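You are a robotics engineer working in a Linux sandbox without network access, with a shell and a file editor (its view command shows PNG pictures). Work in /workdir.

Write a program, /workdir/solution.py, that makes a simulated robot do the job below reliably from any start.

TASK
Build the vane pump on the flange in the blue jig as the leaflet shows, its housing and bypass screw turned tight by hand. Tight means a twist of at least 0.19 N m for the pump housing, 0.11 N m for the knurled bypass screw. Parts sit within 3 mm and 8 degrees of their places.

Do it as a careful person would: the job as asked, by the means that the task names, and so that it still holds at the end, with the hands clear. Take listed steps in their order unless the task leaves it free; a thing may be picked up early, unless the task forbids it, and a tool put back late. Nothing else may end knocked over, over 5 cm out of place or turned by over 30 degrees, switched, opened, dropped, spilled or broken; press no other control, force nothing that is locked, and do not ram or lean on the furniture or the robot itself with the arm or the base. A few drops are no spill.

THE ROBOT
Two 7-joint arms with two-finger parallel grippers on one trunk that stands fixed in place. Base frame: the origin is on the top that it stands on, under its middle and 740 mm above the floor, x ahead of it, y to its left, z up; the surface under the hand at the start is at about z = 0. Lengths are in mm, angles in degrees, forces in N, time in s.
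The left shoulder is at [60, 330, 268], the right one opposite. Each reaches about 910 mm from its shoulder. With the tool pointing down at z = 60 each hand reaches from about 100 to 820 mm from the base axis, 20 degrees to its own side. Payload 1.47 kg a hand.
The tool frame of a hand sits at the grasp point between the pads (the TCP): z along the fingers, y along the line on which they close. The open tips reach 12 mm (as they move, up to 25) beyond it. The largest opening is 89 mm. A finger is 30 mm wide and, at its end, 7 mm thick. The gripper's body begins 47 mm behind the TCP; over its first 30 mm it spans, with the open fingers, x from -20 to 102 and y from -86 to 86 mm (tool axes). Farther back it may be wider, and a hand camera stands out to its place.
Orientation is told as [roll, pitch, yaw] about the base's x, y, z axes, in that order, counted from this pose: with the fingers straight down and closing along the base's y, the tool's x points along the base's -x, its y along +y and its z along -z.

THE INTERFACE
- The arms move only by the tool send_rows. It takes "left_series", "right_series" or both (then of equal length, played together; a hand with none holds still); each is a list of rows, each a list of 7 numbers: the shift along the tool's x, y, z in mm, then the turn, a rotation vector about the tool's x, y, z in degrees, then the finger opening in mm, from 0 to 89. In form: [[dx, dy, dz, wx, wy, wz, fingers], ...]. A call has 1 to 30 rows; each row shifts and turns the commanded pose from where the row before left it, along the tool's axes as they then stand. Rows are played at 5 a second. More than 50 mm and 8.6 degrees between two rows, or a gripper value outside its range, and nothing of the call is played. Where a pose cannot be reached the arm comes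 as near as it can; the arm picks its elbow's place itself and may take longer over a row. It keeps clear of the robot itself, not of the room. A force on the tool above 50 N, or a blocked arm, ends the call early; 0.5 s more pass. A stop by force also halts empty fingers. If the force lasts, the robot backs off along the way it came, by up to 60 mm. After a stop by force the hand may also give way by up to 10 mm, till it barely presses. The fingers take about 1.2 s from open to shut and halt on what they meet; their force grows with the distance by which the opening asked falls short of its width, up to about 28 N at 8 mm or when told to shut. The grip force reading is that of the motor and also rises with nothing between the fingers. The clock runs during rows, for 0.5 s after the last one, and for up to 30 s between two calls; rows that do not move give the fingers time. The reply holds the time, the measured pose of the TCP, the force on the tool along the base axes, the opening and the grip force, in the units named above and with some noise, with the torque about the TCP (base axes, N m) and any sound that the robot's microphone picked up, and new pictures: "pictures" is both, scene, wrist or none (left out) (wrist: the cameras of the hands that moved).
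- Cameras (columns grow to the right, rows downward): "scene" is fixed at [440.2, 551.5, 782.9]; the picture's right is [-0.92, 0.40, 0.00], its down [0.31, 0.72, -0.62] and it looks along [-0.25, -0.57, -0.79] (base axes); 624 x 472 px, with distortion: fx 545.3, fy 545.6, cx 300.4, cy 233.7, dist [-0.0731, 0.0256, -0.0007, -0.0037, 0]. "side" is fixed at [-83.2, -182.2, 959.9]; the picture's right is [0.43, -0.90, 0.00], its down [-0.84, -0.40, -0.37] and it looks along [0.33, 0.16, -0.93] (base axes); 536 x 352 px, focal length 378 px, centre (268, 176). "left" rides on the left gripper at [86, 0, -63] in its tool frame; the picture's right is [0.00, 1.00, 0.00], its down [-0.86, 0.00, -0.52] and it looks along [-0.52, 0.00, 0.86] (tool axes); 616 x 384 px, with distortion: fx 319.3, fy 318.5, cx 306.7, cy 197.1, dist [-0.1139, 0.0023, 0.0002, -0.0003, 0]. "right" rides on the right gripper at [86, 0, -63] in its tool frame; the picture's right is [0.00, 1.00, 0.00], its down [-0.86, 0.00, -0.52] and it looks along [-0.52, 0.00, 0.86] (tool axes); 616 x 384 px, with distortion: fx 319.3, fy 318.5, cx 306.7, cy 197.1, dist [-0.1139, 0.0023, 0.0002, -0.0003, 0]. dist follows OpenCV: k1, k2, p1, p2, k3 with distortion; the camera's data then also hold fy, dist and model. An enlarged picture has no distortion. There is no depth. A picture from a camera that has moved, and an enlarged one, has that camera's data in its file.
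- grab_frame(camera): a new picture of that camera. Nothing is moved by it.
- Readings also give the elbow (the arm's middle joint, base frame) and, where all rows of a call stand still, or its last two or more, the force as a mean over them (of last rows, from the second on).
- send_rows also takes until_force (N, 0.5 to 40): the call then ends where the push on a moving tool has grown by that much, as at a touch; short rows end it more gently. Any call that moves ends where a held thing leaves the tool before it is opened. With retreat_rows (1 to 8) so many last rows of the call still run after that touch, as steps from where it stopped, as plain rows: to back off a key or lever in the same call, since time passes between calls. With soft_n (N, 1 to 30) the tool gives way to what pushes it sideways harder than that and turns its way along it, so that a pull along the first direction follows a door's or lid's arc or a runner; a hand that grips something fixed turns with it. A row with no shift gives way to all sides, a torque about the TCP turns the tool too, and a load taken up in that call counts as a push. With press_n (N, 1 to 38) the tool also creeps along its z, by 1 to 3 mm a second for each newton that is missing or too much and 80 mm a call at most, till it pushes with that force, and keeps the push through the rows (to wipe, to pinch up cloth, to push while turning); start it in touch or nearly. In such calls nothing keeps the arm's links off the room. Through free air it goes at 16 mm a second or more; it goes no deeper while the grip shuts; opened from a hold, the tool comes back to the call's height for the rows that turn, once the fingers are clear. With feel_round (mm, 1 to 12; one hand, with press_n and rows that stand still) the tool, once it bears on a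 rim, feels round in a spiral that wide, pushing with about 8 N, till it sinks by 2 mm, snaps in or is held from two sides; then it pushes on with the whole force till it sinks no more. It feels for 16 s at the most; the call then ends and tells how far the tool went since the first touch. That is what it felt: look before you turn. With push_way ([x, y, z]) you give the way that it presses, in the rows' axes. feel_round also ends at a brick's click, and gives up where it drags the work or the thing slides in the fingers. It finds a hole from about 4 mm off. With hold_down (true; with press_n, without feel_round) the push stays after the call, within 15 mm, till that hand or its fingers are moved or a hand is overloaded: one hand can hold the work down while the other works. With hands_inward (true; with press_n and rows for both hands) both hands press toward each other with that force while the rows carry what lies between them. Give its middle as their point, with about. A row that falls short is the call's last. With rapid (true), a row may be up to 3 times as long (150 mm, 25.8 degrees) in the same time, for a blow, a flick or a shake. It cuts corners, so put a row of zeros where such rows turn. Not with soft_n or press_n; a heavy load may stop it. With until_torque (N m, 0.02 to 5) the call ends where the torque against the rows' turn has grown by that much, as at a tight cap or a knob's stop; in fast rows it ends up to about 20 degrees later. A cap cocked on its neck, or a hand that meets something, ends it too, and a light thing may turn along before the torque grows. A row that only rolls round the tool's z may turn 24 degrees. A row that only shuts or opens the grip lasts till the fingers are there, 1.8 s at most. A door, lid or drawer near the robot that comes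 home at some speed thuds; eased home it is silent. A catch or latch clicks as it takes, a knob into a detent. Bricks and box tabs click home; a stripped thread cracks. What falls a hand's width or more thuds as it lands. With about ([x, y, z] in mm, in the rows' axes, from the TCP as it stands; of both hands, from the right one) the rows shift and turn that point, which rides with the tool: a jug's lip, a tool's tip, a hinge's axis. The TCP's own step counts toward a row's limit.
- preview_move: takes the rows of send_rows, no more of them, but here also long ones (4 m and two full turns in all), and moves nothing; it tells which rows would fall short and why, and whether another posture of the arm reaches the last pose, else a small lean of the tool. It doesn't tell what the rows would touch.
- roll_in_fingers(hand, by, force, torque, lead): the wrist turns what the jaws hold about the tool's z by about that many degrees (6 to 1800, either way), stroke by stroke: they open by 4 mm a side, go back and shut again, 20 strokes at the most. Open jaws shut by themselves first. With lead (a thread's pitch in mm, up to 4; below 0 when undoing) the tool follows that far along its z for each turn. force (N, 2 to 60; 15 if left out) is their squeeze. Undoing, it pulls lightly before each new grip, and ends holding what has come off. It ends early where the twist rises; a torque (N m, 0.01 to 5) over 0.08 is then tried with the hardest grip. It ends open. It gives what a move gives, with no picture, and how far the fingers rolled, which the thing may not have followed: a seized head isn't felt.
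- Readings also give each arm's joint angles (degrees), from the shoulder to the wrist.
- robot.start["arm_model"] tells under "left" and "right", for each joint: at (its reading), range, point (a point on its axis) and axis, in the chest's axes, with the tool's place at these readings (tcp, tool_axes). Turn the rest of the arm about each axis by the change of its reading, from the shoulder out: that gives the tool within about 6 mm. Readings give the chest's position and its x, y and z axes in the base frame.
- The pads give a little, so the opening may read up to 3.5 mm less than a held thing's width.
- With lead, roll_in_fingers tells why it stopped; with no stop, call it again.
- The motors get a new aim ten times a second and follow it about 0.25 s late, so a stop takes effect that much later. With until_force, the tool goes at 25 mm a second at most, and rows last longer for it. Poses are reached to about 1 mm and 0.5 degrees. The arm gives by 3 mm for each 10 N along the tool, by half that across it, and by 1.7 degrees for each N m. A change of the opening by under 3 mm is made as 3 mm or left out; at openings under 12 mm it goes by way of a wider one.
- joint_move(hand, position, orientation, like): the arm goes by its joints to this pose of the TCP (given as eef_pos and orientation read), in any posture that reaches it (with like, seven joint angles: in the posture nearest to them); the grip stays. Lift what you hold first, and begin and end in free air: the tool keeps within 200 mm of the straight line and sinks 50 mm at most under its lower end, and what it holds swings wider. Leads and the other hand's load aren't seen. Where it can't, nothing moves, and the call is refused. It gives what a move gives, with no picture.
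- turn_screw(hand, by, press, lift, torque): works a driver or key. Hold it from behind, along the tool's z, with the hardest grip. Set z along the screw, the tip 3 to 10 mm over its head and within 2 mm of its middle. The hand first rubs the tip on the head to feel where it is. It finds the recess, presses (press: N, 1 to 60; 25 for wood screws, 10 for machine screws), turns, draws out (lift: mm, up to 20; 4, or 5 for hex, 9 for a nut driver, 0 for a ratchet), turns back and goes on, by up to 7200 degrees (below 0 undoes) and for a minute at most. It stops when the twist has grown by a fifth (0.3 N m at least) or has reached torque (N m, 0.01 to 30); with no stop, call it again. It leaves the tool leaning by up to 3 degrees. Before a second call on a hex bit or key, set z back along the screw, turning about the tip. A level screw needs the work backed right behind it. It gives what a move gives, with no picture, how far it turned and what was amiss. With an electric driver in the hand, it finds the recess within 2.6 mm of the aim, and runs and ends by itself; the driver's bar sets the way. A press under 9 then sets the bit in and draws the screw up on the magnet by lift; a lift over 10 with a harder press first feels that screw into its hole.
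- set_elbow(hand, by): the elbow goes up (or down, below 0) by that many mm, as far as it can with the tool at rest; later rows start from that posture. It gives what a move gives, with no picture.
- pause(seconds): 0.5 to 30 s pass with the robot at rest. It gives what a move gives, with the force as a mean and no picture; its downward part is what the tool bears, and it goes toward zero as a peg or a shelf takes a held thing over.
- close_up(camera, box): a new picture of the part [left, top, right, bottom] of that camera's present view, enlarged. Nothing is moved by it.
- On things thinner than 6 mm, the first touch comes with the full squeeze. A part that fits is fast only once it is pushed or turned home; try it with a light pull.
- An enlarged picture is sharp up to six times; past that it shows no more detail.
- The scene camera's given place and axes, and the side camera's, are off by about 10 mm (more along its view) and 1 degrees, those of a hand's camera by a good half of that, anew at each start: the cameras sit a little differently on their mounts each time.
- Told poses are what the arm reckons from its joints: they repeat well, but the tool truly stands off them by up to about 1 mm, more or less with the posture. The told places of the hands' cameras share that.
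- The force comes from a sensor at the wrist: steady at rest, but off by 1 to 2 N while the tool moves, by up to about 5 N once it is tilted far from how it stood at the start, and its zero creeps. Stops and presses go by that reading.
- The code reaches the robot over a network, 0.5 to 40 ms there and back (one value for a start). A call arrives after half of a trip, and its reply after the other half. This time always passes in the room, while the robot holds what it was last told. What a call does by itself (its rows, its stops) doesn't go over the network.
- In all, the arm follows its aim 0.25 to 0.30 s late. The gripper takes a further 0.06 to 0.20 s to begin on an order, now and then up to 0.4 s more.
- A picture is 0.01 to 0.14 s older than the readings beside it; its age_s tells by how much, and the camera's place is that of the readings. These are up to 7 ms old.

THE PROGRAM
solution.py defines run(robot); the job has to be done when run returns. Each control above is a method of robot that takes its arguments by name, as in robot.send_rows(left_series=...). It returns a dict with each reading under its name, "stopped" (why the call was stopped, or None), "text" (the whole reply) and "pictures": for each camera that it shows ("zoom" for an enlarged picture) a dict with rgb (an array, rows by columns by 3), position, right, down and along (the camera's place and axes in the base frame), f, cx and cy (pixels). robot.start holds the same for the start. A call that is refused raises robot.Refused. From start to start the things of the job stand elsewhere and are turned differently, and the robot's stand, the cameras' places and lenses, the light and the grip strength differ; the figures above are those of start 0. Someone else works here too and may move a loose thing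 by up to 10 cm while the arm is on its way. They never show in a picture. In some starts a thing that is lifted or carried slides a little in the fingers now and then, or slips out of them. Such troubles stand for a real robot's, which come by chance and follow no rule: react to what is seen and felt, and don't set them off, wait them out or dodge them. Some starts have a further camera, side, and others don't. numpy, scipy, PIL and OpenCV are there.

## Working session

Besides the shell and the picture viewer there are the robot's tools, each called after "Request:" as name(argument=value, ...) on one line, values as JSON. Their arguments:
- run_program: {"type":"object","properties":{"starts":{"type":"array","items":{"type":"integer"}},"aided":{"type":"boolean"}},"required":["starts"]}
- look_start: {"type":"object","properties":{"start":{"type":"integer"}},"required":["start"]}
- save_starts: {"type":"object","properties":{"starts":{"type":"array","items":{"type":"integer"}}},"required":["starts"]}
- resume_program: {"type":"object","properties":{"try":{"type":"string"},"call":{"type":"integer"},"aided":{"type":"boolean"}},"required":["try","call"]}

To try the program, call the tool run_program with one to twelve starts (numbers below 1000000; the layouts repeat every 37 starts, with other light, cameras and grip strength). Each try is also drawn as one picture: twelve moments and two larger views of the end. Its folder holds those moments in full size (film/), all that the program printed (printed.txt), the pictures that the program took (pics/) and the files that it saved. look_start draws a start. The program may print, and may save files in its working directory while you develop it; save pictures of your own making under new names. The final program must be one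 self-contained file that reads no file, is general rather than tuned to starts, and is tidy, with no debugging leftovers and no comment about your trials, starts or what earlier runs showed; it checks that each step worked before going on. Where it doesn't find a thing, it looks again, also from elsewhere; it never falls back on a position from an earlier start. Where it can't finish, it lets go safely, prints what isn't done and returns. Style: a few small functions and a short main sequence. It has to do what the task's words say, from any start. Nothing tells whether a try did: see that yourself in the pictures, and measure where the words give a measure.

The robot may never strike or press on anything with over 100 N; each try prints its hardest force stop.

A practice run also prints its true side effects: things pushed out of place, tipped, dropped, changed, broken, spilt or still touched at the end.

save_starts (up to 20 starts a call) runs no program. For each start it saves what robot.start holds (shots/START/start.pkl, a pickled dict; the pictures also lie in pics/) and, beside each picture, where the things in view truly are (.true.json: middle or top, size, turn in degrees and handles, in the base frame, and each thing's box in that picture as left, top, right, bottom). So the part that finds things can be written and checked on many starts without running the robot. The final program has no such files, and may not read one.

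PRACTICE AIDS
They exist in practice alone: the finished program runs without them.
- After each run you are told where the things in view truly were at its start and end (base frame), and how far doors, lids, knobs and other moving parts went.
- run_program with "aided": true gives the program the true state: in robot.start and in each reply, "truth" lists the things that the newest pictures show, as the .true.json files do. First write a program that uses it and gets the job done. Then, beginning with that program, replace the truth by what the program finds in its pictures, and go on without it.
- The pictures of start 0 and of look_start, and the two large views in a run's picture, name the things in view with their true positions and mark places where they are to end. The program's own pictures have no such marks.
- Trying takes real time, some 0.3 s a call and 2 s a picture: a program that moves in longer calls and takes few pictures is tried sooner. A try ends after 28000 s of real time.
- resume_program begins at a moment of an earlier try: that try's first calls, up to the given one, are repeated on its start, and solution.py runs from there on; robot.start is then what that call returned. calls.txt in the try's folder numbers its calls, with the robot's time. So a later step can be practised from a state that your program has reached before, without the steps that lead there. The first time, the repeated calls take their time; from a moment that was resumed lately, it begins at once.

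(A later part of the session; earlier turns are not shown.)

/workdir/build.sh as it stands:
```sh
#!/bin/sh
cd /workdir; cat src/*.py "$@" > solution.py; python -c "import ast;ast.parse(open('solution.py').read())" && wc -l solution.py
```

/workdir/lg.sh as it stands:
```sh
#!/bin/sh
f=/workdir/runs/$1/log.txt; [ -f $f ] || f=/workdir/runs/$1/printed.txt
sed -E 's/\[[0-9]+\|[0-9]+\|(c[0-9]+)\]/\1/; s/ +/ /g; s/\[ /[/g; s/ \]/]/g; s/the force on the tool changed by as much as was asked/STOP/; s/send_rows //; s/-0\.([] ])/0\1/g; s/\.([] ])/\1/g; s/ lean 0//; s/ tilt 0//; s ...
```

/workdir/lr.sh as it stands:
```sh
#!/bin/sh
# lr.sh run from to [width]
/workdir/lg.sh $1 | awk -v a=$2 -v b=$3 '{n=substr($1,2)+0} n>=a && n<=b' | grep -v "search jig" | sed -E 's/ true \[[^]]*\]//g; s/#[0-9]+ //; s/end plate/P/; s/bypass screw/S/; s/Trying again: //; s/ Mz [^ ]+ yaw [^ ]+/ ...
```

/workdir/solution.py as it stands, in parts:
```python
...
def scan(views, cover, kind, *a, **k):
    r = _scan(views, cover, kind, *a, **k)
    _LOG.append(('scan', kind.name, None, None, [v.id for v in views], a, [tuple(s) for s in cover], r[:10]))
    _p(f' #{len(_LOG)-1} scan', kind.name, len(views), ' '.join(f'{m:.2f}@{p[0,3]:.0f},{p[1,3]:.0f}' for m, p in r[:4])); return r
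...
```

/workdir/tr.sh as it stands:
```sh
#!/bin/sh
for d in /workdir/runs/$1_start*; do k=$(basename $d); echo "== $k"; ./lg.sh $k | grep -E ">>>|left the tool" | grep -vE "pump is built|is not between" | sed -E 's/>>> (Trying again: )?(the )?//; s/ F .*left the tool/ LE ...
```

Request:
run_program(starts=[19,25,26,30,31,32,35,36], aided=true)

```text
start 19: the program crashed; ended at 918 s after 435 calls; force stops 0; side effects: none; picture: runs/035_start19/film.png
truly, at the start (base frame, mm): carbon end plate middle [403.0, 505.0, 13.0], turned 50.0 degrees; slotted rotor middle [400.0, 77.0, 11.0], turned 168.0 degrees; cam ring middle [299.0, 321.0, 19.0], turned 2.0 degrees; carbon vane middle [164.0, -93.0, 19.0], turned 22.0 degrees; carbon vane middle [178.0, -130.0, 19.0], turned 22.0 degrees; carbon vane middle [193.0, -167.0, 19.0], turned 22.0 degrees; carbon vane middle [208.0, -204.0, 19.0], turned 22.0 degrees; carbon end plate middle [414.0, 156.0, 5.0], turned -162.0 degrees; pump housing middle [315.0, -18.0, 39.0], turned 160.0 degrees; knurled bypass screw middle [321.0, -147.0, 20.0], turned 50.0 degrees; kitting board middle [331.0, 416.0, 4.0], turned -86.0 degrees; leaflet middle [595.0, 232.0, 133.0], turned -99.0 degrees
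truly, at the end (base frame, mm): carbon end plate middle [300.0, 180.0, 80.0], turned -90.0 degrees; slotted rotor middle [300.0, 180.0, 64.0], turned -134.0 degrees; cam ring middle [300.0, 180.0, 64.0], turned 90.0 degrees; carbon vane middle [311.0, 170.0, 64.0], turned -45.0 degrees; carbon end plate middle [300.0, 180.0, 49.0], turned 90.0 degrees; pump housing middle [300.0, 180.0, 68.0], turned -24.0 degrees; knurled bypass screw middle [300.0, 108.0, 33.0], turned 111.0 degrees
The pump is built.
Traceback (most recent call last):
  File "solution.py", line 1689, in run
    pickle.dump(dict(log=_LOG, views=[{**d, 'pose': d['told'] @ a.camera_error} for a, d in _VIEWS]), open('save.pkl', 'wb'))
    ~~~~~~~~~~~^^^^^^^^^^^^^^^^^^^^^^^^^^^^^^^^^^^^^^^^^^^^^^^^^^^^^^^^^^^^^^^^^^^^^^^^^^^^^^^^^^^^^^^^^^^^^^^^^^^^^^^^^^^^^^
_pickle.PicklingError: Can't pickle <class '<run_path>.Solid'>: import of module '<run_path>' failed

start 25: the program crashed; ended at 890 s after 446 calls; force stops 0; side effects: none; picture: runs/035_start25/film.png
truly, at the start (base frame, mm): carbon end plate middle [293.0, 257.0, 13.0], turned -163.0 degrees; slotted rotor middle [180.0, 363.0, 11.0], turned 132.0 degrees; cam ring middle [166.0, 123.0, 11.0], turned -83.0 degrees; carbon vane middle [192.0, -116.0, 19.0], turned -12.0 degrees; carbon vane middle [184.0, -155.0, 19.0], turned -12.0 degrees; carbon vane middle [175.0, -194.0, 19.0], turned -12.0 degrees; carbon vane middle [167.0, -233.0, 19.0], turned -12.0 degrees; carbon end plate middle [443.0, 113.0, 5.0], turned 22.0 degrees; pump housing middle [349.0, -94.0, 39.0], turned 73.0 degrees; knurled bypass screw middle [451.0, -136.0, 12.0], turned 159.0 degrees; kitting board middle [335.0, 275.0,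 4.0], turned -89.0 degrees; leaflet middle [623.0, 65.0, 133.0], turned -93.0 degrees; kitting board middle [231.0, -185.0, 12.0], turned -102.0 degrees
truly, at the end (base frame, mm): carbon end plate middle [300.0, 79.0, 49.0], turned 90.0 degrees; slotted rotor middle [300.0, 80.0, 64.0], turned 45.0 degrees; cam ring middle [300.0, 80.0, 64.0], turned 90.0 degrees; carbon vane middle [310.0, 90.0, 64.0], turned 44.0 degrees; carbon end plate middle [300.0, 80.0, 80.0], turned -90.0 degrees; pump housing middle [300.0, 80.0, 68.0], turned 158.0 degrees; knurled bypass screw middle [300.0, 8.0, 33.0], turned 148.0 degrees
The pump is built.
Traceback (most recent call last):
  File "solution.py", line 1689, in run
    pickle.dump(dict(log=_LOG, views=[{**d, 'pose': d['told'] @ a.camera_error} for a, d in _VIEWS]), open('save.pkl', 'wb'))
    ~~~~~~~~~~~^^^^^^^^^^^^^^^^^^^^^^^^^^^^^^^^^^^^^^^^^^^^^^^^^^^^^^^^^^^^^^^^^^^^^^^^^^^^^^^^^^^^^^^^^^^^^^^^^^^^^^^^^^^^^^
_pickle.PicklingError: Can't pickle <class '<run_path>.Solid'>: import of module '<run_path>' failed

start 26: the program crashed; ended at 887 s after 446 calls; force stops 0; side effects: none; picture: runs/035_start26/film.png
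truly, at the start (base frame, mm): carbon end plate middle [183.0, 97.0, 5.0], turned 59.0 degrees; slotted rotor middle [125.0, 16.0, 11.0], turned 7.0 degrees; cam ring middle [258.0, 460.0, 11.0], turned -45.0 degrees; carbon vane middle [184.0, -137.0, 19.0], turned -6.0 degrees; carbon vane middle [179.0, -177.0, 19.0], turned -6.0 degrees; carbon vane middle [175.0, -217.0, 19.0], turned -6.0 degrees; carbon vane middle [170.0, -257.0, 19.0], turned -6.0 degrees; carbon end plate middle [118.0, 219.0, 5.0], turned 72.0 degrees; pump housing middle [255.0, -117.0, 42.0], turned -119.0 degrees; knurled bypass screw middle [235.0, -354.0, 12.0], turned -71.0 degrees; leaflet middle [615.0, 121.0, 133.0], turned -89.0 degrees; kitting board middle [230.0, -203.0, 12.0], turned -96.0 degrees; kitting board middle [290.0, 300.0, 4.0], turned -90.0 degrees
truly, at the end (base frame, mm): carbon end plate middle [300.0, 80.0, 49.0], turned -90.0 degrees; slotted rotor middle [300.0, 79.0, 64.0], turned 135.0 degrees; cam ring middle [300.0, 80.0, 64.0], turned 90.0 degrees; carbon end plate middle [300.0, 79.0, 80.0], turned -90.0 degrees; pump housing middle [300.0, 80.0, 68.0], turned 33.0 degrees; knurled bypass screw middle [300.0, 8.0, 33.0], turned -35.0 degrees
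The pump is built.
Traceback (most recent call last):
  File "solution.py", line 1689, in run
    pickle.dump(dict(log=_LOG, views=[{**d, 'pose': d['told'] @ a.camera_error} for a, d in _VIEWS]), open('save.pkl', 'wb'))
    ~~~~~~~~~~~^^^^^^^^^^^^^^^^^^^^^^^^^^^^^^^^^^^^^^^^^^^^^^^^^^^^^^^^^^^^^^^^^^^^^^^^^^^^^^^^^^^^^^^^^^^^^^^^^^^^^^^^^^^^^^
_pickle.PicklingError: Can't pickle <class '<run_path>.Solid'>: import of module '<run_path>' failed

start 30: the program crashed; ended at 1027 s after 512 calls; force stops 0; side effects: none; picture: runs/035_start30/film.png
truly, at the start (base frame, mm): carbon end plate middle [305.0, 468.0, 5.0], turned 16.0 degrees; slotted rotor middle [263.0, 195.0, 19.0], turned -6.0 degrees; cam ring middle [228.0, 293.0, 19.0], turned 39.0 degrees; carbon vane middle [160.0, -109.0, 19.0], turned 15.0 degrees; carbon vane middle [171.0, -147.0, 19.0], turned 15.0 degrees; carbon vane middle [181.0, -186.0, 19.0], turned 15.0 degrees; carbon vane middle [191.0, -225.0, 19.0], turned 15.0 degrees; carbon end plate middle [384.0, 247.0, 13.0], turned 113.0 degrees; pump housing middle [443.0, -200.0, 34.0], turned 117.0 degrees; knurled bypass screw middle [306.0, -215.0, 20.0], turned 105.0 degrees; leaflet middle [559.0, 114.0, 133.0], turned -86.0 degrees; kitting board middle [292.0, 279.0, 4.0], turned -91.0 degrees; kitting board middle [227.0, -153.0, 12.0], turned -75.0 degrees
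truly, at the end (base frame, mm): carbon end plate middle [300.0, 79.0, 80.0], turned -90.0 degrees; slotted rotor middle [300.0, 80.0, 64.0], turned 134.0 degrees; cam ring middle [300.0, 79.0, 64.0], turned 90.0 degrees; carbon vane middle [310.0, 90.0, 64.0], turned -136.0 degrees; carbon end plate middle [300.0, 80.0, 49.0], turned -90.0 degrees; pump housing middle [300.0, 80.0, 68.0], turned -28.0 degrees; knurled bypass screw middle [300.0, 8.0, 33.0], turned 144.0 degrees
The pump is built.
Traceback (most recent call last):
  File "solution.py", line 1689, in run
    pickle.dump(dict(log=_LOG, views=[{**d, 'pose': d['told'] @ a.camera_error} for a, d in _VIEWS]), open('save.pkl', 'wb'))
    ~~~~~~~~~~~^^^^^^^^^^^^^^^^^^^^^^^^^^^^^^^^^^^^^^^^^^^^^^^^^^^^^^^^^^^^^^^^^^^^^^^^^^^^^^^^^^^^^^^^^^^^^^^^^^^^^^^^^^^^^^
_pickle.PicklingError: Can't pickle <class '<run_path>.Solid'>: import of module '<run_path>' failed

start 31: the program crashed; ended at 865 s after 421 calls; force stops 0; side effects: none; picture: runs/035_start31/film.png
truly, at the start (base frame, mm): carbon end plate middle [226.0, 11.0, 13.0], turned -34.0 degrees; slotted rotor middle [118.0, -187.0, 11.0], turned 176.0 degrees; cam ring middle [210.0, 257.0, 11.0], turned -67.0 degrees; carbon vane middle [178.0, -343.0, 19.0], turned -2.0 degrees; carbon vane middle [176.0, -383.0, 19.0], turned -2.0 degrees; carbon vane middle [175.0, -423.0, 19.0], turned -2.0 degrees; carbon vane middle [173.0, -463.0, 19.0], turned -2.0 degrees; carbon end plate middle [402.0, 17.0, 5.0], turned -20.0 degrees; pump housing middle [348.0, -382.0, 39.0], turned -138.0 degrees; knurled bypass screw middle [379.0, -518.0, 12.0], turned 53.0 degrees; leaflet middle [611.0, -197.0, 133.0], turned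 -93.0 degrees; kitting board middle [219.0, 60.0, 4.0], turned -70.0 degrees
truly, at the end (base frame, mm): carbon end plate middle [300.0, -120.0, 80.0], turned -90.0 degrees; slotted rotor middle [300.0, -120.0, 64.0], turned 135.0 degrees; cam ring middle [300.0, -120.0, 64.0], turned 90.0 degrees; carbon vane middle [291.0, -111.0, 64.0], turned -45.0 degrees; carbon vane middle [289.0, -130.0, 64.0], turned -135.0 degrees; carbon vane middle [310.0, -130.0, 64.0], turned -45.0 degrees; carbon vane middle [310.0, -110.0, 64.0], turned 44.0 degrees; carbon end plate middle [300.0, -120.0, 49.0], turned 90.0 degrees; pump housing middle [300.0, -120.0, 68.0], turned -28.0 degrees; knurled bypass screw middle [300.0, -192.0, 33.0], turned -115.0 degrees
The pump is built.
Traceback (most recent call last):
  File "solution.py", line 1689, in run
    pickle.dump(dict(log=_LOG, views=[{**d, 'pose': d['told'] @ a.camera_error} for a, d in _VIEWS]), open('save.pkl', 'wb'))
    ~~~~~~~~~~~^^^^^^^^^^^^^^^^^^^^^^^^^^^^^^^^^^^^^^^^^^^^^^^^^^^^^^^^^^^^^^^^^^^^^^^^^^^^^^^^^^^^^^^^^^^^^^^^^^^^^^^^^^^^^^
_pickle.PicklingError: Can't pickle <class '<run_path>.Solid'>: import of module '<run_path>' failed

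start 32: the program crashed; ended at 1007 s after 483 calls; force stops 0; side effects: none; picture: runs/035_start32/film.png
truly, at the start (base frame, mm): carbon end plate middle [377.0, 226.0, 13.0], turned 135.0 degrees; slotted rotor middle [198.0, 166.0, 19.0], turned 69.0 degrees; cam ring middle [376.0, 351.0, 11.0], turned -174.0 degrees; carbon vane middle [192.0, -252.0, 19.0], turned 10.0 degrees; carbon vane middle [199.0, -291.0, 19.0], turned 10.0 degrees; carbon vane middle [206.0, -331.0, 19.0], turned 10.0 degrees; carbon vane middle [213.0, -370.0, 19.0], turned 10.0 degrees; carbon end plate middle [328.0, 85.0, 9.0], turned 135.0 degrees; pump housing middle [283.0, -213.0, 42.0], turned 17.0 degrees; knurled bypass screw middle [316.0, -289.0, 20.0], turned -167.0 degrees; kitting board middle [255.0, -302.0, 12.0], turned -80.0 degrees; leaflet middle [606.0, 53.0, 133.0], turned -87.0 degrees; kitting board middle [290.0, 200.0, 4.0], turned -90.0 degrees
truly, at the end (base frame, mm): carbon end plate middle [300.0, -20.0, 80.0], turned 90.0 degrees; slotted rotor middle [300.0, -20.0, 64.0], turned 44.0 degrees; cam ring middle [300.0, -20.0, 64.0], turned -90.0 degrees; carbon vane middle [310.0, -30.0, 64.0], turned -46.0 degrees; carbon vane middle [290.0, -29.0, 64.0], turned -136.0 degrees; carbon vane middle [290.0, -10.0, 64.0], turned 134.0 degrees; carbon vane middle [310.0, -10.0, 64.0], turned -135.0 degrees; carbon end plate middle [300.0, -20.0, 49.0], turned -90.0 degrees; pump housing middle [300.0, -20.0, 68.0], turned 152.0 degrees; knurled bypass screw middle [300.0, -92.0, 33.0], turned -131.0 degrees
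The pump is built.
Traceback (most recent call last):
  File "solution.py", line 1689, in run
    pickle.dump(dict(log=_LOG, views=[{**d, 'pose': d['told'] @ a.camera_error} for a, d in _VIEWS]), open('save.pkl', 'wb'))
    ~~~~~~~~~~~^^^^^^^^^^^^^^^^^^^^^^^^^^^^^^^^^^^^^^^^^^^^^^^^^^^^^^^^^^^^^^^^^^^^^^^^^^^^^^^^^^^^^^^^^^^^^^^^^^^^^^^^^^^^^^
_pickle.PicklingError: Can't pickle <class '<run_path>.Solid'>: import of module '<run_path>' failed

start 35: the program crashed; ended at 862 s after 420 calls; force stops 0; side effects: none; picture: runs/035_start35/film.png
truly, at the start (base frame, mm): carbon end plate middle [402.0, 312.0, 9.0], turned 146.0 degrees; slotted rotor middle [219.0, -59.0, 11.0], turned 131.0 degrees; cam ring middle [197.0, 56.0, 11.0], turned -77.0 degrees; carbon vane middle [165.0, -148.0, 19.0], turned 4.0 degrees; carbon vane middle [168.0, -188.0, 19.0], turned 4.0 degrees; carbon end plate middle [404.0, -83.0, 5.0], turned -76.0 degrees; pump housing middle [285.0, -167.0, 42.0], turned 32.0 degrees; knurled bypass screw middle [365.0, -228.0, 12.0], turned -170.0 degrees; leaflet middle [574.0, 112.0, 133.0], turned -87.0 degrees; kitting board middle [223.0, -204.0, 12.0], turned -86.0 degrees; kitting board middle [287.0, 287.0, 4.0], turned -79.0 degrees; brass elbow middle [591.0, -426.0, 12.0], turned -83.0 degrees; brass elbow middle [640.0, -426.0, 12.0], turned 167.0 degrees; brass elbow middle [591.0, -475.0, 12.0], turned 178.0 degrees
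truly, at the end (base frame, mm): carbon end plate middle [300.0, 79.0, 49.0], turned -90.0 degrees; slotted rotor middle [300.0, 80.0, 64.0], turned -45.0 degrees; cam ring middle [300.0, 80.0, 64.0], turned 90.0 degrees; carbon vane middle [291.0, 89.0, 64.0], turned -44.0 degrees; carbon end plate middle [300.0, 80.0, 80.0], turned 90.0 degrees; pump housing middle [300.0, 80.0, 68.0], turned -146.0 degrees; knurled bypass screw middle [300.0, 8.0, 33.0], turned -58.0 degrees
The pump is built.
Traceback (most recent call last):
  File "solution.py", line 1689, in run
    pickle.dump(dict(log=_LOG, views=[{**d, 'pose': d['told'] @ a.camera_error} for a, d in _VIEWS]), open('save.pkl', 'wb'))
    ~~~~~~~~~~~^^^^^^^^^^^^^^^^^^^^^^^^^^^^^^^^^^^^^^^^^^^^^^^^^^^^^^^^^^^^^^^^^^^^^^^^^^^^^^^^^^^^^^^^^^^^^^^^^^^^^^^^^^^^^^
_pickle.PicklingError: Can't pickle <class '<run_path>.Solid'>: import of module '<run_path>' failed

start 36: the program crashed; ended at 1221 s after 627 calls; force stops 0; side effects: none; picture: runs/035_start36/film.png
truly, at the start (base frame, mm): carbon end plate middle [313.0, 308.0, 13.0], turned -63.0 degrees; slotted rotor middle [415.0, 20.0, 11.0], turned -16.0 degrees; cam ring middle [152.0, -92.0, 11.0], turned 57.0 degrees; carbon vane middle [287.0, -167.0, 19.0], turned 1.0 degrees; carbon vane middle [287.0, -207.0, 19.0], turned 1.0 degrees; carbon vane middle [288.0, -247.0, 19.0], turned 1.0 degrees; carbon vane middle [288.0, -287.0, 19.0], turned 1.0 degrees; pump housing middle [353.0, -222.0, 42.0], turned -100.0 degrees; knurled bypass screw middle [246.0, -385.0, 12.0], turned 46.0 degrees; leaflet middle [598.0, 70.0, 133.0], turned -79.0 degrees; brass elbow middle [591.0, -525.0, 12.0], turned -83.0 degrees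; brass elbow middle [591.0, -575.0, 12.0], turned 178.0 degrees; brass elbow middle [640.0, -526.0, 12.0], turned 167.0 degrees; kitting board middle [340.0, -226.0, 12.0], turned -89.0 degrees; parts bin middle [640.0, -550.0, 30.0], turned -90.0 degrees; brass elbow middle [640.0, -574.0, 12.0], turned 47.0 degrees
truly, at the end (base frame, mm): carbon end plate middle [300.0, -20.0, 80.0], turned -90.0 degrees; slotted rotor middle [300.0, -20.0, 64.0], turned 135.0 degrees; cam ring middle [300.0, -20.0, 64.0], turned -90.0 degrees; carbon vane middle [290.0, -10.0, 64.0], turned -46.0 degrees; carbon vane middle [291.0, -29.0, 64.0], turned 44.0 degrees; carbon vane middle [310.0, -11.0, 64.0], turned -136.0 degrees; carbon vane middle [310.0, -29.0, 64.0], turned -45.0 degrees; carbon end plate middle [300.0, -20.0, 49.0], turned -90.0 degrees; pump housing middle [300.0, -20.0, 68.0], turned 93.0 degrees; knurled bypass screw middle [300.0, -92.0, 33.0], turned -165.0 degrees
The pump is built.
Traceback (most recent call last):
  File "solution.py", line 1689, in run
    pickle.dump(dict(log=_LOG, views=[{**d, 'pose': d['told'] @ a.camera_error} for a, d in _VIEWS]), open('save.pkl', 'wb'))
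    ~~~~~~~~~~~^^^^^^^^^^^^^^^^^^^^^^^^^^^^^^^^^^^^^^^^^^^^^^^^^^^^^^^^^^^^^^^^^^^^^^^^^^^^^^^^^^^^^^^^^^^^^^^^^^^^^^^^^^^^^^
_pickle.PicklingError: Can't pickle <class '<run_path>.Solid'>: import of module '<run_path>' failed
```

```bash
cd /workdir && sed -i "s/_LOG.append(('scan', kind.name, None, None, \[v.id for v in views\], a, /_LOG.append(('scan', kind.name, None, None, [v.id for v in views], tuple(a[0]), /" tail_dbg.py && grep -c "tuple(a\[0\])" tail_dbg.py; rm -f runs/035*/save.pkl; ./tr.sh 035 14 | cut -c1-600; for d in runs/035*; do echo -n "${d#runs/}: "; grep "search leaflet" $d/log.txt | sed -E 's/.*leaflet ([-0-9.]+) .*err (\[[^]]*\]).*/\1 \2/; s/  +/ /g' | sort -r | head -2 | tr '\n' ' '; grep -m1 "scan leaflet" $d/log.txt | sed 's/.*leaflet//' | tr '\n' ' '; grep -m1 "scan bypass" $d/log.txt | sed -E 's/.*screw//; s/@[-0-9,]+//g'; done; cat > scr.sh <<'EOF'
for d in runs/$1*; do awk -v d=${d#runs/} '/GRIP bypass/{on=1; printf "\n%s %s %s:", d, $5,$7} on&&/until_force.: (8|12)|feel_round/{s=$0; sub(/.*\} \[ */,"",s); sub(/\] F.*w [0-9.]+/,"",s); sub(/the force on.*/,"STOP",s); sub(/it sank.*/,"sank",s); gsub(/  +/," ",s); printf " %s |", substr(s,1,40)} /until_torque.: 0.17/{on=0}' $d/log.txt; done | cut -c1-300
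EOF
sh scr.sh 035
```

```text
1
== 035_start19

== 035_start25

== 035_start26

== 035_start30
c103 [263.9 197.1 122] LEFT ;c252 vane 4 does not go in;
== 035_start31

== 035_start32
c100 [198.6 166.4 142.5] LEFT ;c289 [282.2 -212.6 153.4] LEFT ;
== 035_start35

== 035_start36
c468 bypass screw does not go in;
035_start19: 0.63 [ 0.5 1.2 -0.5]  10 0.54@594,226  10 0.71 0.68 0.61 0.59
035_start25: 0.56 [ 1.3 0.1 -0.5]  10 0.55@624,64 0.39@450,274  10 0.68 0.63 0.55 0.48
035_start26: 0.58 [ 1. 0.5 -0.5] 0.23 [ -2.8 -262.5 -0.5]  10 0.70@615,121 0.26@621,-149  10 0.77 0.63 0.56 0.55
035_start30: 0.62 [ 2.2 0. -0.5]  10 0.72@561,115  10 0.62 0.58 0.58 0.57
035_start31: 0.53 [ 0.5 -1.1 -0.5]  10 0.62@612,-194  10 0.79 0.58 0.52 0.51
035_start32: 0.50 [ 2.7 -2. -0.5]  10 0.51@609,46 0.22@558,-263  10 0.63 0.60 0.60 0.60
035_start35: 0.64 [ 2.1 1.3 -0.5] 0.20 [ 15.5 -260.9 -0.5]  10 0.75@576,112 0.22@588,-158  10 0.63 0.62 0.52 0.52
035_start36: 0.61 [-0.3 -0.4 -0.5]  10 0.51@597,73 0.34@450,-230  10 0.83 0.69 0.63 0.62

035_start19 right 40: 279.7 107.2 63.4 STOP | 279. 107.1 62.6 STOP | 279.5 106.1 61.9 STOP | 279.7 108.2 63.8 STOP | 278.8 106.4 57. None  |
035_start25 right 40: 291.8 -8.5 60.9 STOP | 291.3 -8.5 56.4 STOP |
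035_start26 right 40: 284.6 2. 57.5 STOP |
035_start30 right 40: 289.3 -4.5 60.3 STOP | 289.3 -4.5 60.1 STOP | 288.5 -5.5 57.1 None  |
035_start31 right 40: 316.4 -202.5 55.9 None  |
035_start32 right 40: 315.1 -103.2 56.7 None  |
035_start35 right 40: 292. -8.3 56.5 None  |
035_start36 right 40: 296.6 -109.5 58.7 STOP | 296. -108.8 59.5 STOP | 296.5 -109.8 58.6 STOP | 297.1 -108.5 59.7 STOP | 296.1 -109.3 58.7 STOP | 296.9 -109.3 59. STOP | 296.5 -106.8 60.5 STOP | 296.1 -110.4 56.5 STOP | 297.8 -106.8 60.5 STOP | 295.1 -107. 60.5 STOP | 296.7 -110.4 56.7 STOP | 297.4 
035_start36 right 40: 303.8 -108.9 59.9 STOP | 303.1 -108.2 60.6 STOP | 303.5 -109. 59.5 STOP | 304.4 -107.4 61. STOP | 303.3 -108.5 59.9 STOP | 304.7 -108.5 59.9 STOP | 303.1 -105.8 61.2 STOP | 303.7 -109.5 57.2 STOP | 305.2 -107.5 60.8 STOP | 302.2 -106.4 61.2 STOP | 304.1 -109.4 57. STOP | 303.7 
```

```bash
cd /workdir && ./build.sh tail_dbg.py && wc -l src/*.py && ./lr.sh 035_start36 380 600 | head -120
```

```text
1689 solution.py
   90 src/a_geom.py
  130 src/b_kin.py
   65 src/c_view.py
  184 src/d_fit.py
  176 src/e_parts.py
  245 src/f_arm.py
  140 src/g_find.py
  163 src/h_stock.py
   94 src/i_grasp.py
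  322 src/j_job.py
 1609 total
c381 search S 0.45 [-0 0 0 0 0 -5] [296 -105 85] lean 40 err [0 -1 2] yaw 5 tilt 42
c386 UF8 [298 -109 58] F [-1 -0 0] w 24 STOP 
c388 UF8 [298 -108 59] F [-0 -1 0] w 24 STOP 
c390 UF8 [298 -110 56] F [-1 -1 0] w 24 STOP 
c392 UF8 [298 -109 58] F [-1 -0 -0] w 24 STOP 
c394 UF8 [298 -109 56] F [1 -0 -0] w 24 STOP 
c396 UF8 [298 -109 57] F [-1 -0 -1] w 24 STOP 
c398 UF8 [298 -107 60] F [-0 -0 0] w 24 STOP 
c400 UF8 [298 -111 56] F [-0 -0 0] w 24 STOP 
c402 UF8 [299 -108 59] F [-1 -0 0] w 24 STOP 
c404 UF8 [297 -109 58] F [0 -1 0] w 24 STOP 
c406 UF8 [298 -110 56] F [-1 0 0] w 24 STOP 
c408 UF8 [299 -107 60] F [-0 -0 0] w 24 STOP 
c410 UF8 [298 -110 56] F [0 -0 0] w 24 STOP 
c412 UF8 [301 -110 60] F [-0 0 0] w 24 STOP 
c414 UF8 [299 -108 59] F [-1 -0 -0] w 24 STOP 
c416 UF8 [298 -111 56] F [-1 3 -2] w 24 STOP 
c418 UF8 [301 -108 60] F [-0 -0 1] w 24 STOP 
c420 UF8 [298 -110 56] F [-0 0 0] w 24 STOP 
c421 'feel_round': 3 [298 -111 56] F [0 0 0] w 24 sank
c422 UF12 [298 -111 55] F [-1 -0 8] w 24 None 
c425 search S 0.41 [-0 -0 0 0 -1 -0] [299 -106 84] lean 39 err [0 -1 2] yaw 4 tilt 43
c430 UF8 [298 -108 59] F [-0 -0 -0] w 24 STOP 
c432 UF8 [297 -107 60] F [-0 -0 0] w 24 STOP 
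c434 UF8 [298 -109 58] F [-0 -0 -0] w 24 STOP 
c436 UF8 [298 -106 60] F [-1 0 0] w 24 STOP 
c438 UF8 [297 -108 59] F [-0 -0 0] w 24 STOP 
c440 UF8 [299 -108 59] F [-1 -0 -0] w 24 STOP 
c442 UF8 [298 -106 60] F [-0 -0 0] w 24 STOP 
c444 UF8 [298 -109 57] F [1 -1 0] w 24 STOP 
c446 UF8 [299 -106 60] F [-0 -0 0] w 24 STOP 
c448 UF8 [295 -105 61] F [-0 -0 0] w 24 STOP 
c450 UF8 [299 -109 58] F [-0 -0 -0] w 24 STOP 
c452 UF8 [298 -105 60] F [-0 -0 0] w 24 STOP 
c454 UF8 [297 -108 59] F [0 -1 0] w 24 STOP 
c456 UF8 [300 -107 60] F [-1 -0 0] w 24 STOP 
c458 UF8 [297 -104 61] F [-1 -0 1] w 24 STOP 
c460 UF8 [298 -109 56] F [-0 -1 -0] w 24 STOP 
c462 UF8 [300 -104 61] F [-0 -0 0] w 24 STOP 
c464 UF8 [296 -106 61] F [-1 -0 1] w 24 STOP 
c465 'feel_round': 3 [297 -110 56] F [-0 -0 0] w 24 sank
c466 UF12 [297 -110 56] F [-2 -1 11] w 24 None 
c468 >>> the S does not go in
c476 UF5 [253 -391 31] F [-0 0 -0] w 24 STOP 
c483 recognise S 2 [245 -382 0] 0.53 [245 -380 12] lean 90 err [1 1 0] yaw -1 tilt 90
c483 GRIP S right slant 40 yaw -44
c485 search S 0.52 [-1 0 0 0 0 0] [243 -380 12] lean 90 err [-0 1 0] tilt 90
c493 search S 0.48 [-0 -0 2 0 -1 5] [304 -104 86] lean 39 err [1 -0 1] yaw -9 tilt 40
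c498 UF8 [303 -108 59] F [-1 -0 -0] w 24 STOP 
c500 UF8 [303 -108 60] F [-0 0 -0] w 24 STOP 
c502 UF8 [303 -109 59] F [-0 -0 -0] w 24 STOP 
c504 UF8 [304 -107 61] F [-2 -5 4] w 24 STOP 
c506 UF8 [303 -108 59] F [0 -0 0] w 24 STOP 
c508 UF8 [304 -108 59] F [-1 -0 0] w 24 STOP 
c510 UF8 [303 -105 61] F [-1 0 0] w 24 STOP 
c512 UF8 [303 -109 57] F [-0 -1 0] w 24 STOP 
c514 UF8 [305 -107 60] F [-1 -0 0] w 24 STOP 
c516 UF8 [302 -106 61] F [-0 -0 1] w 24 STOP 
c518 UF8 [304 -109 57] F [-0 -1 0] w 24 STOP 
c520 UF8 [303 -105 61] F [-1 -0 0] w 24 STOP 
c522 UF8 [303 -109 57] F [0 -1 1] w 24 STOP 
c524 UF8 [305 -107 60] F [-1 -0 0] w 24 STOP 
c526 UF8 [301 -105 61] F [-1 -0 0] w 24 STOP 
c528 UF8 [303 -109 56] F [-0 -1 0] w 24 STOP 
c530 UF8 [305 -105 61] F [-1 -0 0] w 24 STOP 
c532 UF8 [301 -106 61] F [-0 -0 0] w 24 STOP 
c533 'feel_round': 3 [303 -110 56] F [-0 0 0] w 24 sank
c534 UF12 [303 -110 56] F [-0 0 0] w 24 STOP 
c539 search S 0.56 [0 0 0 0 0 11] [300 -91 39] err [0 0 0]
c542 search S 0.61 [0 -0 0 0 0 -11] [300 -91 39] err [0 0 0] yaw -12
```

```bash
cd /workdir && cat src/j_job.py
```

```text
# ---------------------------------------------------------------- the steps of the job

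# A part goes to a seat on its base. It begins to enter so many mm above the seat, and may be let go at the drop above it.
Step = namedtuple('Step', 'name kind base seat entry drop')
# A threaded part sinks by its travel until it is tight; it is turned with the torque, well above the one asked for.
Thread = namedtuple('Thread', 'travel torque')
STEPS = [Step('lower end plate', PLATE, JIG, shift(z=44), 40, 2),
         Step('rotor', ROTOR, JIG, shift(z=53) @ spin('z', 45), 31, 2),
         Step('cam ring', RING, JIG, shift(z=53), 31, 2),
         *[Step(f'vane {number}', VANE, ROTOR, shift(13.7), 24, 14.5) for number in (1, 2, 3, 4)],
         Step('upper end plate', PLATE, JIG, shift(z=75), 9, 2),
         Step('housing', HOUSING, JIG, shift(z=37.5), 47, 8),
         Step('bypass screw', SCREW, JIG, shift(PORT_X, 0, 24), 8, 4)]
THREADS = {'housing': Thread(4.2, 0.28), 'bypass screw': Thread(6, 0.17)}
STROKE = 120
PROBES = (spin('z', 137.5 * np.arange(18)) @ shift(0.6 * np.sqrt(np.arange(18))))[:, :2, 3]


def look_again(arm, thing, spread, enough=SURE):
    """Corrects a thing's pose by a close picture from where the hand is; tells whether the thing was seen."""
    view = arm.close_up(thing.middle(), min(thing.kind.radius + 8, 70))
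    frame = thing.pose if thing.hands else shift(*thing.middle())
    score, pose = search(thing.kind.shape, thing.pose, frame, [view], spread, arm.bench.cover(thing))
    if score > enough:
        thing.pose = pose
    return score > enough


def look_at_base(arm, base):
    look_again(arm, base, (4, 4, 0, 0, 0, 1 if base.kind is JIG else 8))


def look_in_hand(arm):
    """Corrects the grip: between the pads a round part can slide, tip and roll."""
    kind = arm.held.kind
    arm.held.pose = arm.pose @ inv(arm.grip)
    view = arm.close_up(arm.held.middle(), kind.radius + 6)
    axis, across = arm.held.pose[:3, 2], arm.pose[:3, 1]
    frame = make_pose(arm.held.middle(), np.c_[np.cross(across, axis), across, axis])
    steady = search(kind.shape, arm.held.pose, frame, [view], (3, 1.5, 4, 0, 1, 8))
    slid = search(kind.shape, arm.held.pose, frame, [view], (9, 1.5, 10, 0, 20, 16))
    score, pose = best_fit([steady, (slid[0] - 0.06, slid[1])])
    check(score > 0.2, f'the {kind.name} is not to be seen in the hand')
    arm.held.pose, arm.grip = pose, inv(pose) @ arm.pose


def pick(arm, thing, grip):
    """Takes a part from above, or endwise out of the other hand."""
    def away(pose, distance):
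        return pose @ shift(z=-distance) if offered else above(pose, distance)

    offered = arm.other.held is thing
    arm.bench.failed_grips.append(thing.pose @ grip)
    arm.travel(away(thing.pose @ grip, HOVER), thing.pose @ grip)
    check(look_again(arm, thing, (6, 6, 0, 0, 0, 8), FAINT), f'the {thing.kind.name} is no longer where it was')
    arm.set_opening(thing.span() + PLAY)
    arm.approach(away(thing.pose @ grip, 50))
    arm.approach(thing.pose @ grip)
    if thing.span() != thing.kind.span:
        arm.touch_down(3)
    arm.take(thing, grip)
    arm.bench.failed_grips.pop()
    if offered:
        arm.other.release()
        arm.taken_from = shift(*arm.other.taken_from[:3, 3])
    arm.move(away(arm.aim, HOVER))


def lower(arm, seated, step):
    """Lowers the held part toward the seated tool pose and feels for the way in; tells whether it got deep enough.

    The screw sits too lightly between the finger tips to be rubbed round, so it is set down at one spot after another.
    """
    def height():
        return (arm.pose - seated)[2, 3]

    arm.approach(shift(z=step.entry + 5) @ seated)
    if step.kind is SCREW:
        for x, y in PROBES:
            arm.move(shift(x, y, step.entry + 3) @ seated)
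            arm.move(shift(x, y, step.drop - 3) @ seated, speed=6, until_force=8)
            if height() <= step.drop:
                break
    else:
        arm.move(shift(z=step.drop - 3) @ seated, speed=12, until_force=12)
    if height() > step.drop:
        arm.feel_round()
        arm.move(shift(z=step.drop - 3 - height()) @ arm.aim, speed=12, until_force=12)
    return height() <= step.drop


def insert(arm, base, seat, step):
    """Sets the held part on its seat, lets go once it is deep enough and draws back to where the seat can be seen."""
    def goal(height):
        return shift(z=height) @ base.pose @ seat @ arm.grip

    arm.travel(*way_in(goal(step.entry), 45), goal(step.drop))
    for _ in range(3):
        if step.kind is not VANE:
            look_in_hand(arm)
        look_at_base(arm, base)
        arm.move(goal(step.entry + 35))
        if lower(arm, goal(0), step):
            arm.release()
        arm.move(shift(z=(goal(step.entry + 45) - arm.aim)[2, 3]) @ arm.aim)
        arm.move(righted(arm.aim))
        if not arm.held:
            return
    raise Trouble(f'the {step.name} does not go in')


def slot_is_filled(arm, vane):
    """The top of a seated vane is lighter than the black of an empty slot, and darker than the rotor on both sides."""
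    view = arm.close_up(vane.middle(), VANE.radius + 8)
    tone = cv2.blur(view.tones[..., 1], (5, 5))
    points = [(0, 0, VANE.height), *zip(*combinations([-3, 1.5], [-4.5, 4.5], VANE.height))]
    top, *sides = view.sample(tone, place_points(vane.pose[None], points))[0]
    return np.percentile(tone, 2) + 0.45 < top < min(sides) - 0.25


def free_seats(bench, step):
    """The poses on the base that the step's part may still take."""
    seats = np.vstack(step.base.symmetries[:, None] @ step.seat @ step.kind.symmetries)
    for thing in bench.things:
        if thing.fitted and thing.kind is step.kind:
            seats = seats[norm((bench.first(step.base).pose @ seats - thing.pose)[:, :3, 3], axis=1) > 10]
    return seats


def is_seated(arm, thing, step):
    """Looks from where the hand is whether the part sits on the nearest seat, and if so notes it as fitted."""
    base, last = arm.bench.first(step.base), thing.pose
    nearest = min(free_seats(arm.bench, step), key=lambda seat: norm((base.pose @ seat - last)[:2, 3]))
    thing.pose = base.pose @ nearest
    look_at_base(arm, base)
    seat = thing.pose = base.pose @ nearest
    if thing.kind is VANE:
        thing.fitted = slot_is_filled(arm, thing)
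    else:
        thing.fitted = look_again(arm, thing, (1, 1, 15, 0, 0, 20)) and abs((seat - thing.pose)[2, 3]) < 3
    thing.pose = shift(z=(seat - thing.pose)[2, 3]) @ thing.pose if thing.fitted else last
    return thing.fitted


def is_seated_after_all(arms, thing, step):
    """Looks from other places whether a part that left the fingers over its seat sits on it."""
    seat = Thing(thing.kind, arms[0].bench.first(step.base).pose @ step.seat).middle()
    return norm((thing.middle() - seat)[:2]) < 35 and any(
        look_around(arm, seat, 20, [200]) and is_seated(arm, thing, step) for arm in arms)


def lay_ready(arms, thing, goals, attempt):
    """Lays a part that is hard to get at on a free spot of a board; gives the grip that takes it on from there."""
    bench = arms[0].bench
    x, y, yaw = combinations([-45, 0, 45], [-45, 0, 45], np.arange(0, 360, 90))
    spots = np.vstack([board.pose @ shift(x, y, BOARD_TOP + 0.5) @ spin('z', yaw) for board in bench.loose(BOARD)])
    room = gap_at(spots[:, :3, 3], bench.cover(thing))
    order = np.argsort(norm(spots[:, :3, 3] - thing.middle(), axis=1) / 10 - room.clip(max=100))
    for pose in spots[order[room[order] > 60][:24]] @ thing.rest():
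        onward = choose_grip(arms, Thing(thing.kind, pose), goals, attempt)
        if first := onward and choose_grip(arms, thing, pose @ thing.kind.symmetries, attempt):
            arm, grip, turn = first
            pick(arm, thing, grip)
            arm.set_down(pose @ thing.kind.symmetries[turn])
            return choose_grip(arms, thing, goals, attempt)
    return None


def pass_over(arms, vane, attempt):
    """One hand takes a lying vane by an end and offers it; gives the other hand, which then has it."""
    jig_y = arms[0].bench.first(JIG).pose[1, 3]
    for giver in np.repeat(sorted(arms, key=lambda arm: arm.effort(vane.middle())), 2):
        offer = shift(330, jig_y - np.copysign(110, jig_y), 190) @ spin('x', -140 * SIDES[giver.side])
        offer = offer @ spin('z', heading(offer[2, :2]) - vane.uppermost())
        grips = lying_grips(vane, 0, [75, 90], 11, 4 if vane.span() == VANE.span else 1.3)
        if choice := choose_among(grips, [giver], vane, offer[None], attempt):
            pick(giver, vane, choice[1])
            giver.travel(offer @ giver.grip)
            vane.pose, giver.grip = offer @ END_FOR_END, END_FOR_END @ giver.grip
            taker = giver.other
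            taker.set_opening(VANE.span + PLAY)
            pick(taker, vane, max(upright_grips(VANE, 0), key=lambda grip: taker.posture_for([vane.pose @ grip])[1]))
            return taker
        vane.pose = vane.pose @ END_FOR_END
    return None


def way_into_the_open(thing, bench, attempt):
    """A short, free, level shift that gives the part more room, and keeps it on its top if that can be."""
    turn, length = combinations(np.arange(0, 360, 15), [15, 22, 30, 40, 60])
    ways, middle, solids = (spin('z', turn) @ shift(length))[:, :3, 3], thing.middle(), bench.solids(thing) + COLUMNS
    near = gap_at(middle + np.linspace(0, 1, 12)[:, None, None] * ways, solids)
    room = gap_at(middle + ways + [0, 0, 3 * thing.kind.width], solids) - 2 * abs(near[-1] - near[0]).clip(max=3)
    chance = np.random.default_rng(attempt).uniform(0, attempt, len(ways))
    return ways[np.argmax(room + chance - length / 8 - 100 * (near.min(0) < near[0] / 2))]


def drag_clear(arms, thing, attempt):
    """Draws a part that no hand can grip into the open, with the shut fingers pressing on its top."""
    way = shift(*way_into_the_open(thing, arms[0].bench, attempt))
    top = shift(*thing.middle()[:2], max(hull_points(solid)[:, 2].max() for solid in thing.solids()))
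    yaw, slant, aside = combinations(np.arange(0, 360, 15), [-20, 0, 20], [-11, 0, 11])
    touches = spin('z', yaw) @ FINGERS_DOWN @ spin('x', slant) @ shift(aside, 0, -tip_reach(0))
    if choice := choose_among(touches, arms, Thing(thing.kind._replace(span=0), top), (way @ top)[None], attempt):
        arm, start = choice[0], top @ choice[1]
        arm.travel(above(start, HOVER), start, way @ start)
        arm.set_opening(0)
        arm.approach(above(start, 4))
        arm.touch_down(6 + top[2, 3] - thing.middle()[2])
        arm.move(way @ arm.aim, speed=12, press_n=4)


def fetch(arms, thing, goals, attempt):
    """Gets the part into a hand that can set it at one of the goals; gives the arm and the number of that goal."""
    if thing.kind is VANE and lean(thing.pose) > 60:
        if arm := pass_over(arms, thing, attempt):
            ease = np.array([arm.posture_for(way_in(goal @ arm.grip, 70))[1] for goal in goals])
            return arm, np.argmin(awkwardness(goals @ arm.grip, thing, arm.bench) - 4 * ease)
    elif choice := choose_grip(arms, thing, goals, attempt) or lay_ready(arms, thing, goals, attempt):
        arm, grip, goal = choice
        pick(arm, thing, grip)
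        return arm, goal
    drag_clear(arms, thing, attempt)
    raise Trouble(f'no hand could grip the {thing.kind.name} where it lay')


def start_over(arms, trouble):
    print(f'Trying again: {trouble}')
    for arm in arms:
        arm.withdraw()


def fit_part(arms, step):
    base, seats = arms[0].bench.first(step.base), free_seats(arms[0].bench, step)
    for attempt in range(10):
        thing = None
        try:
            thing = next_part(arms, step.kind, attempt)
            arm, choice = fetch(arms, thing, shift(z=step.drop) @ base.pose @ seats, attempt)
            insert(arm, base, seats[choice], step)
            check(is_seated(arm, thing, step), f'the {step.name} is not seen on its seat')
            return thing
        except Trouble as trouble:
            start_over(arms, trouble)
        if thing and is_seated_after_all(arms, thing, step):
            return thing
        if thing:
            find_again(arms, thing)
    raise Trouble(f'the {step.name} could not be fitted')


def choose_strokes(arms, thing):
    """The arm, and the grip at which each stroke begins, with the most room for turning the part."""
    kind, solids = thing.kind, arms[0].bench.solids(thing) + COLUMNS
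    grips = shift(z=kind.tips + tip_reach(kind.span)) @ spin('z', np.arange(0, 360, 15)) @ FINGERS_DOWN
    strokes = thing.pose @ grips[:, None] @ spin('z', np.linspace(0, STROKE, 9))
    gaps = hand_gap(strokes, kind.span + PLAY, solids).min(1).clip(max=6)
    merit, choice = best_fit([(gaps[k] * arm.posture_for([above(strokes[k, 0], 70), *strokes[k, ::4]])[1]
                               - arm.effort(thing.middle()) / 10, (arm, grips[k]))
                              for k in np.nonzero(gaps > gaps.max() - 1)[0] for arm in arms])
    check(merit > 0, f'there is no room to turn the {kind.name}')
    return choice


def screw_down(arm, thing, torque):
    """Turns the part stroke by stroke until two strokes running have met the torque."""
    start, resisted = arm.aim, 0
    for _ in range(30):
        arm.set_opening(thing.kind.span - 10)
        check(abs(arm.width - thing.kind.span) < 3, f'the {thing.kind.name} is not between the fingers')
        stopped = arm.roll(STROKE, 4 if resisted else 12, until_torque=torque)
        resisted = resisted + 1 if stopped else 0
        arm.set_opening(thing.kind.span + PLAY)
        if resisted == 2:
            return
        arm.move(start)
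    raise Trouble(f'the {thing.kind.name} does not get tight')


def tighten(arms, thing, thread):
    home = thing.pose[2, 3] - thread.travel
    for _ in range(3):
        try:
            arm, grip = choose_strokes(arms, thing)
            start = thing.pose @ grip
            arm.travel(above(start, 70), *(start @ spin('z', np.linspace(0, STROKE, 3))))
            before = thing.pose
            check(look_again(arm, thing, (4, 4, 0, 0, 0, 30)), f'the {thing.kind.name} is not on its thread')
            start = shift(*(thing.pose - before)[:3, 3]) @ start
            arm.set_opening(thing.kind.span + PLAY)
            arm.approach(above(start, 55))
            arm.approach(start)
            screw_down(arm, thing, thread.torque)
            arm.move(above(arm.aim, 70))
            check(look_again(arm, thing, (0.5, 0.5, 10, 0, 0, 45)) and abs(thing.pose[2, 3] - home) < 2,
                  f'the {thing.kind.name} is not all the way down')
            return
        except Trouble as trouble:
            start_over(arms, trouble)
    raise Trouble(f'the {thing.kind.name} could not be tightened')


def run(robot):
    bench = Bench()
    arms = [Arm(robot, side, bench) for side in SIDES]
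    arms[0].other, arms[1].other = arms[::-1]
    to_do = list(STEPS)
    try:
        get_bearings(arms)
        while to_do:
            part = fit_part(arms, to_do[0])
            if to_do[0].name in THREADS:
                tighten(arms, part, THREADS[to_do[0].name])
            to_do.pop(0)
        print('The pump is built.')
    except Trouble as trouble:
        print(f'Stopped, as {trouble}. Not done: {", ".join(step.name for step in to_do)}.')
    for arm in arms:
        with suppress(Trouble):
            arm.park()
```

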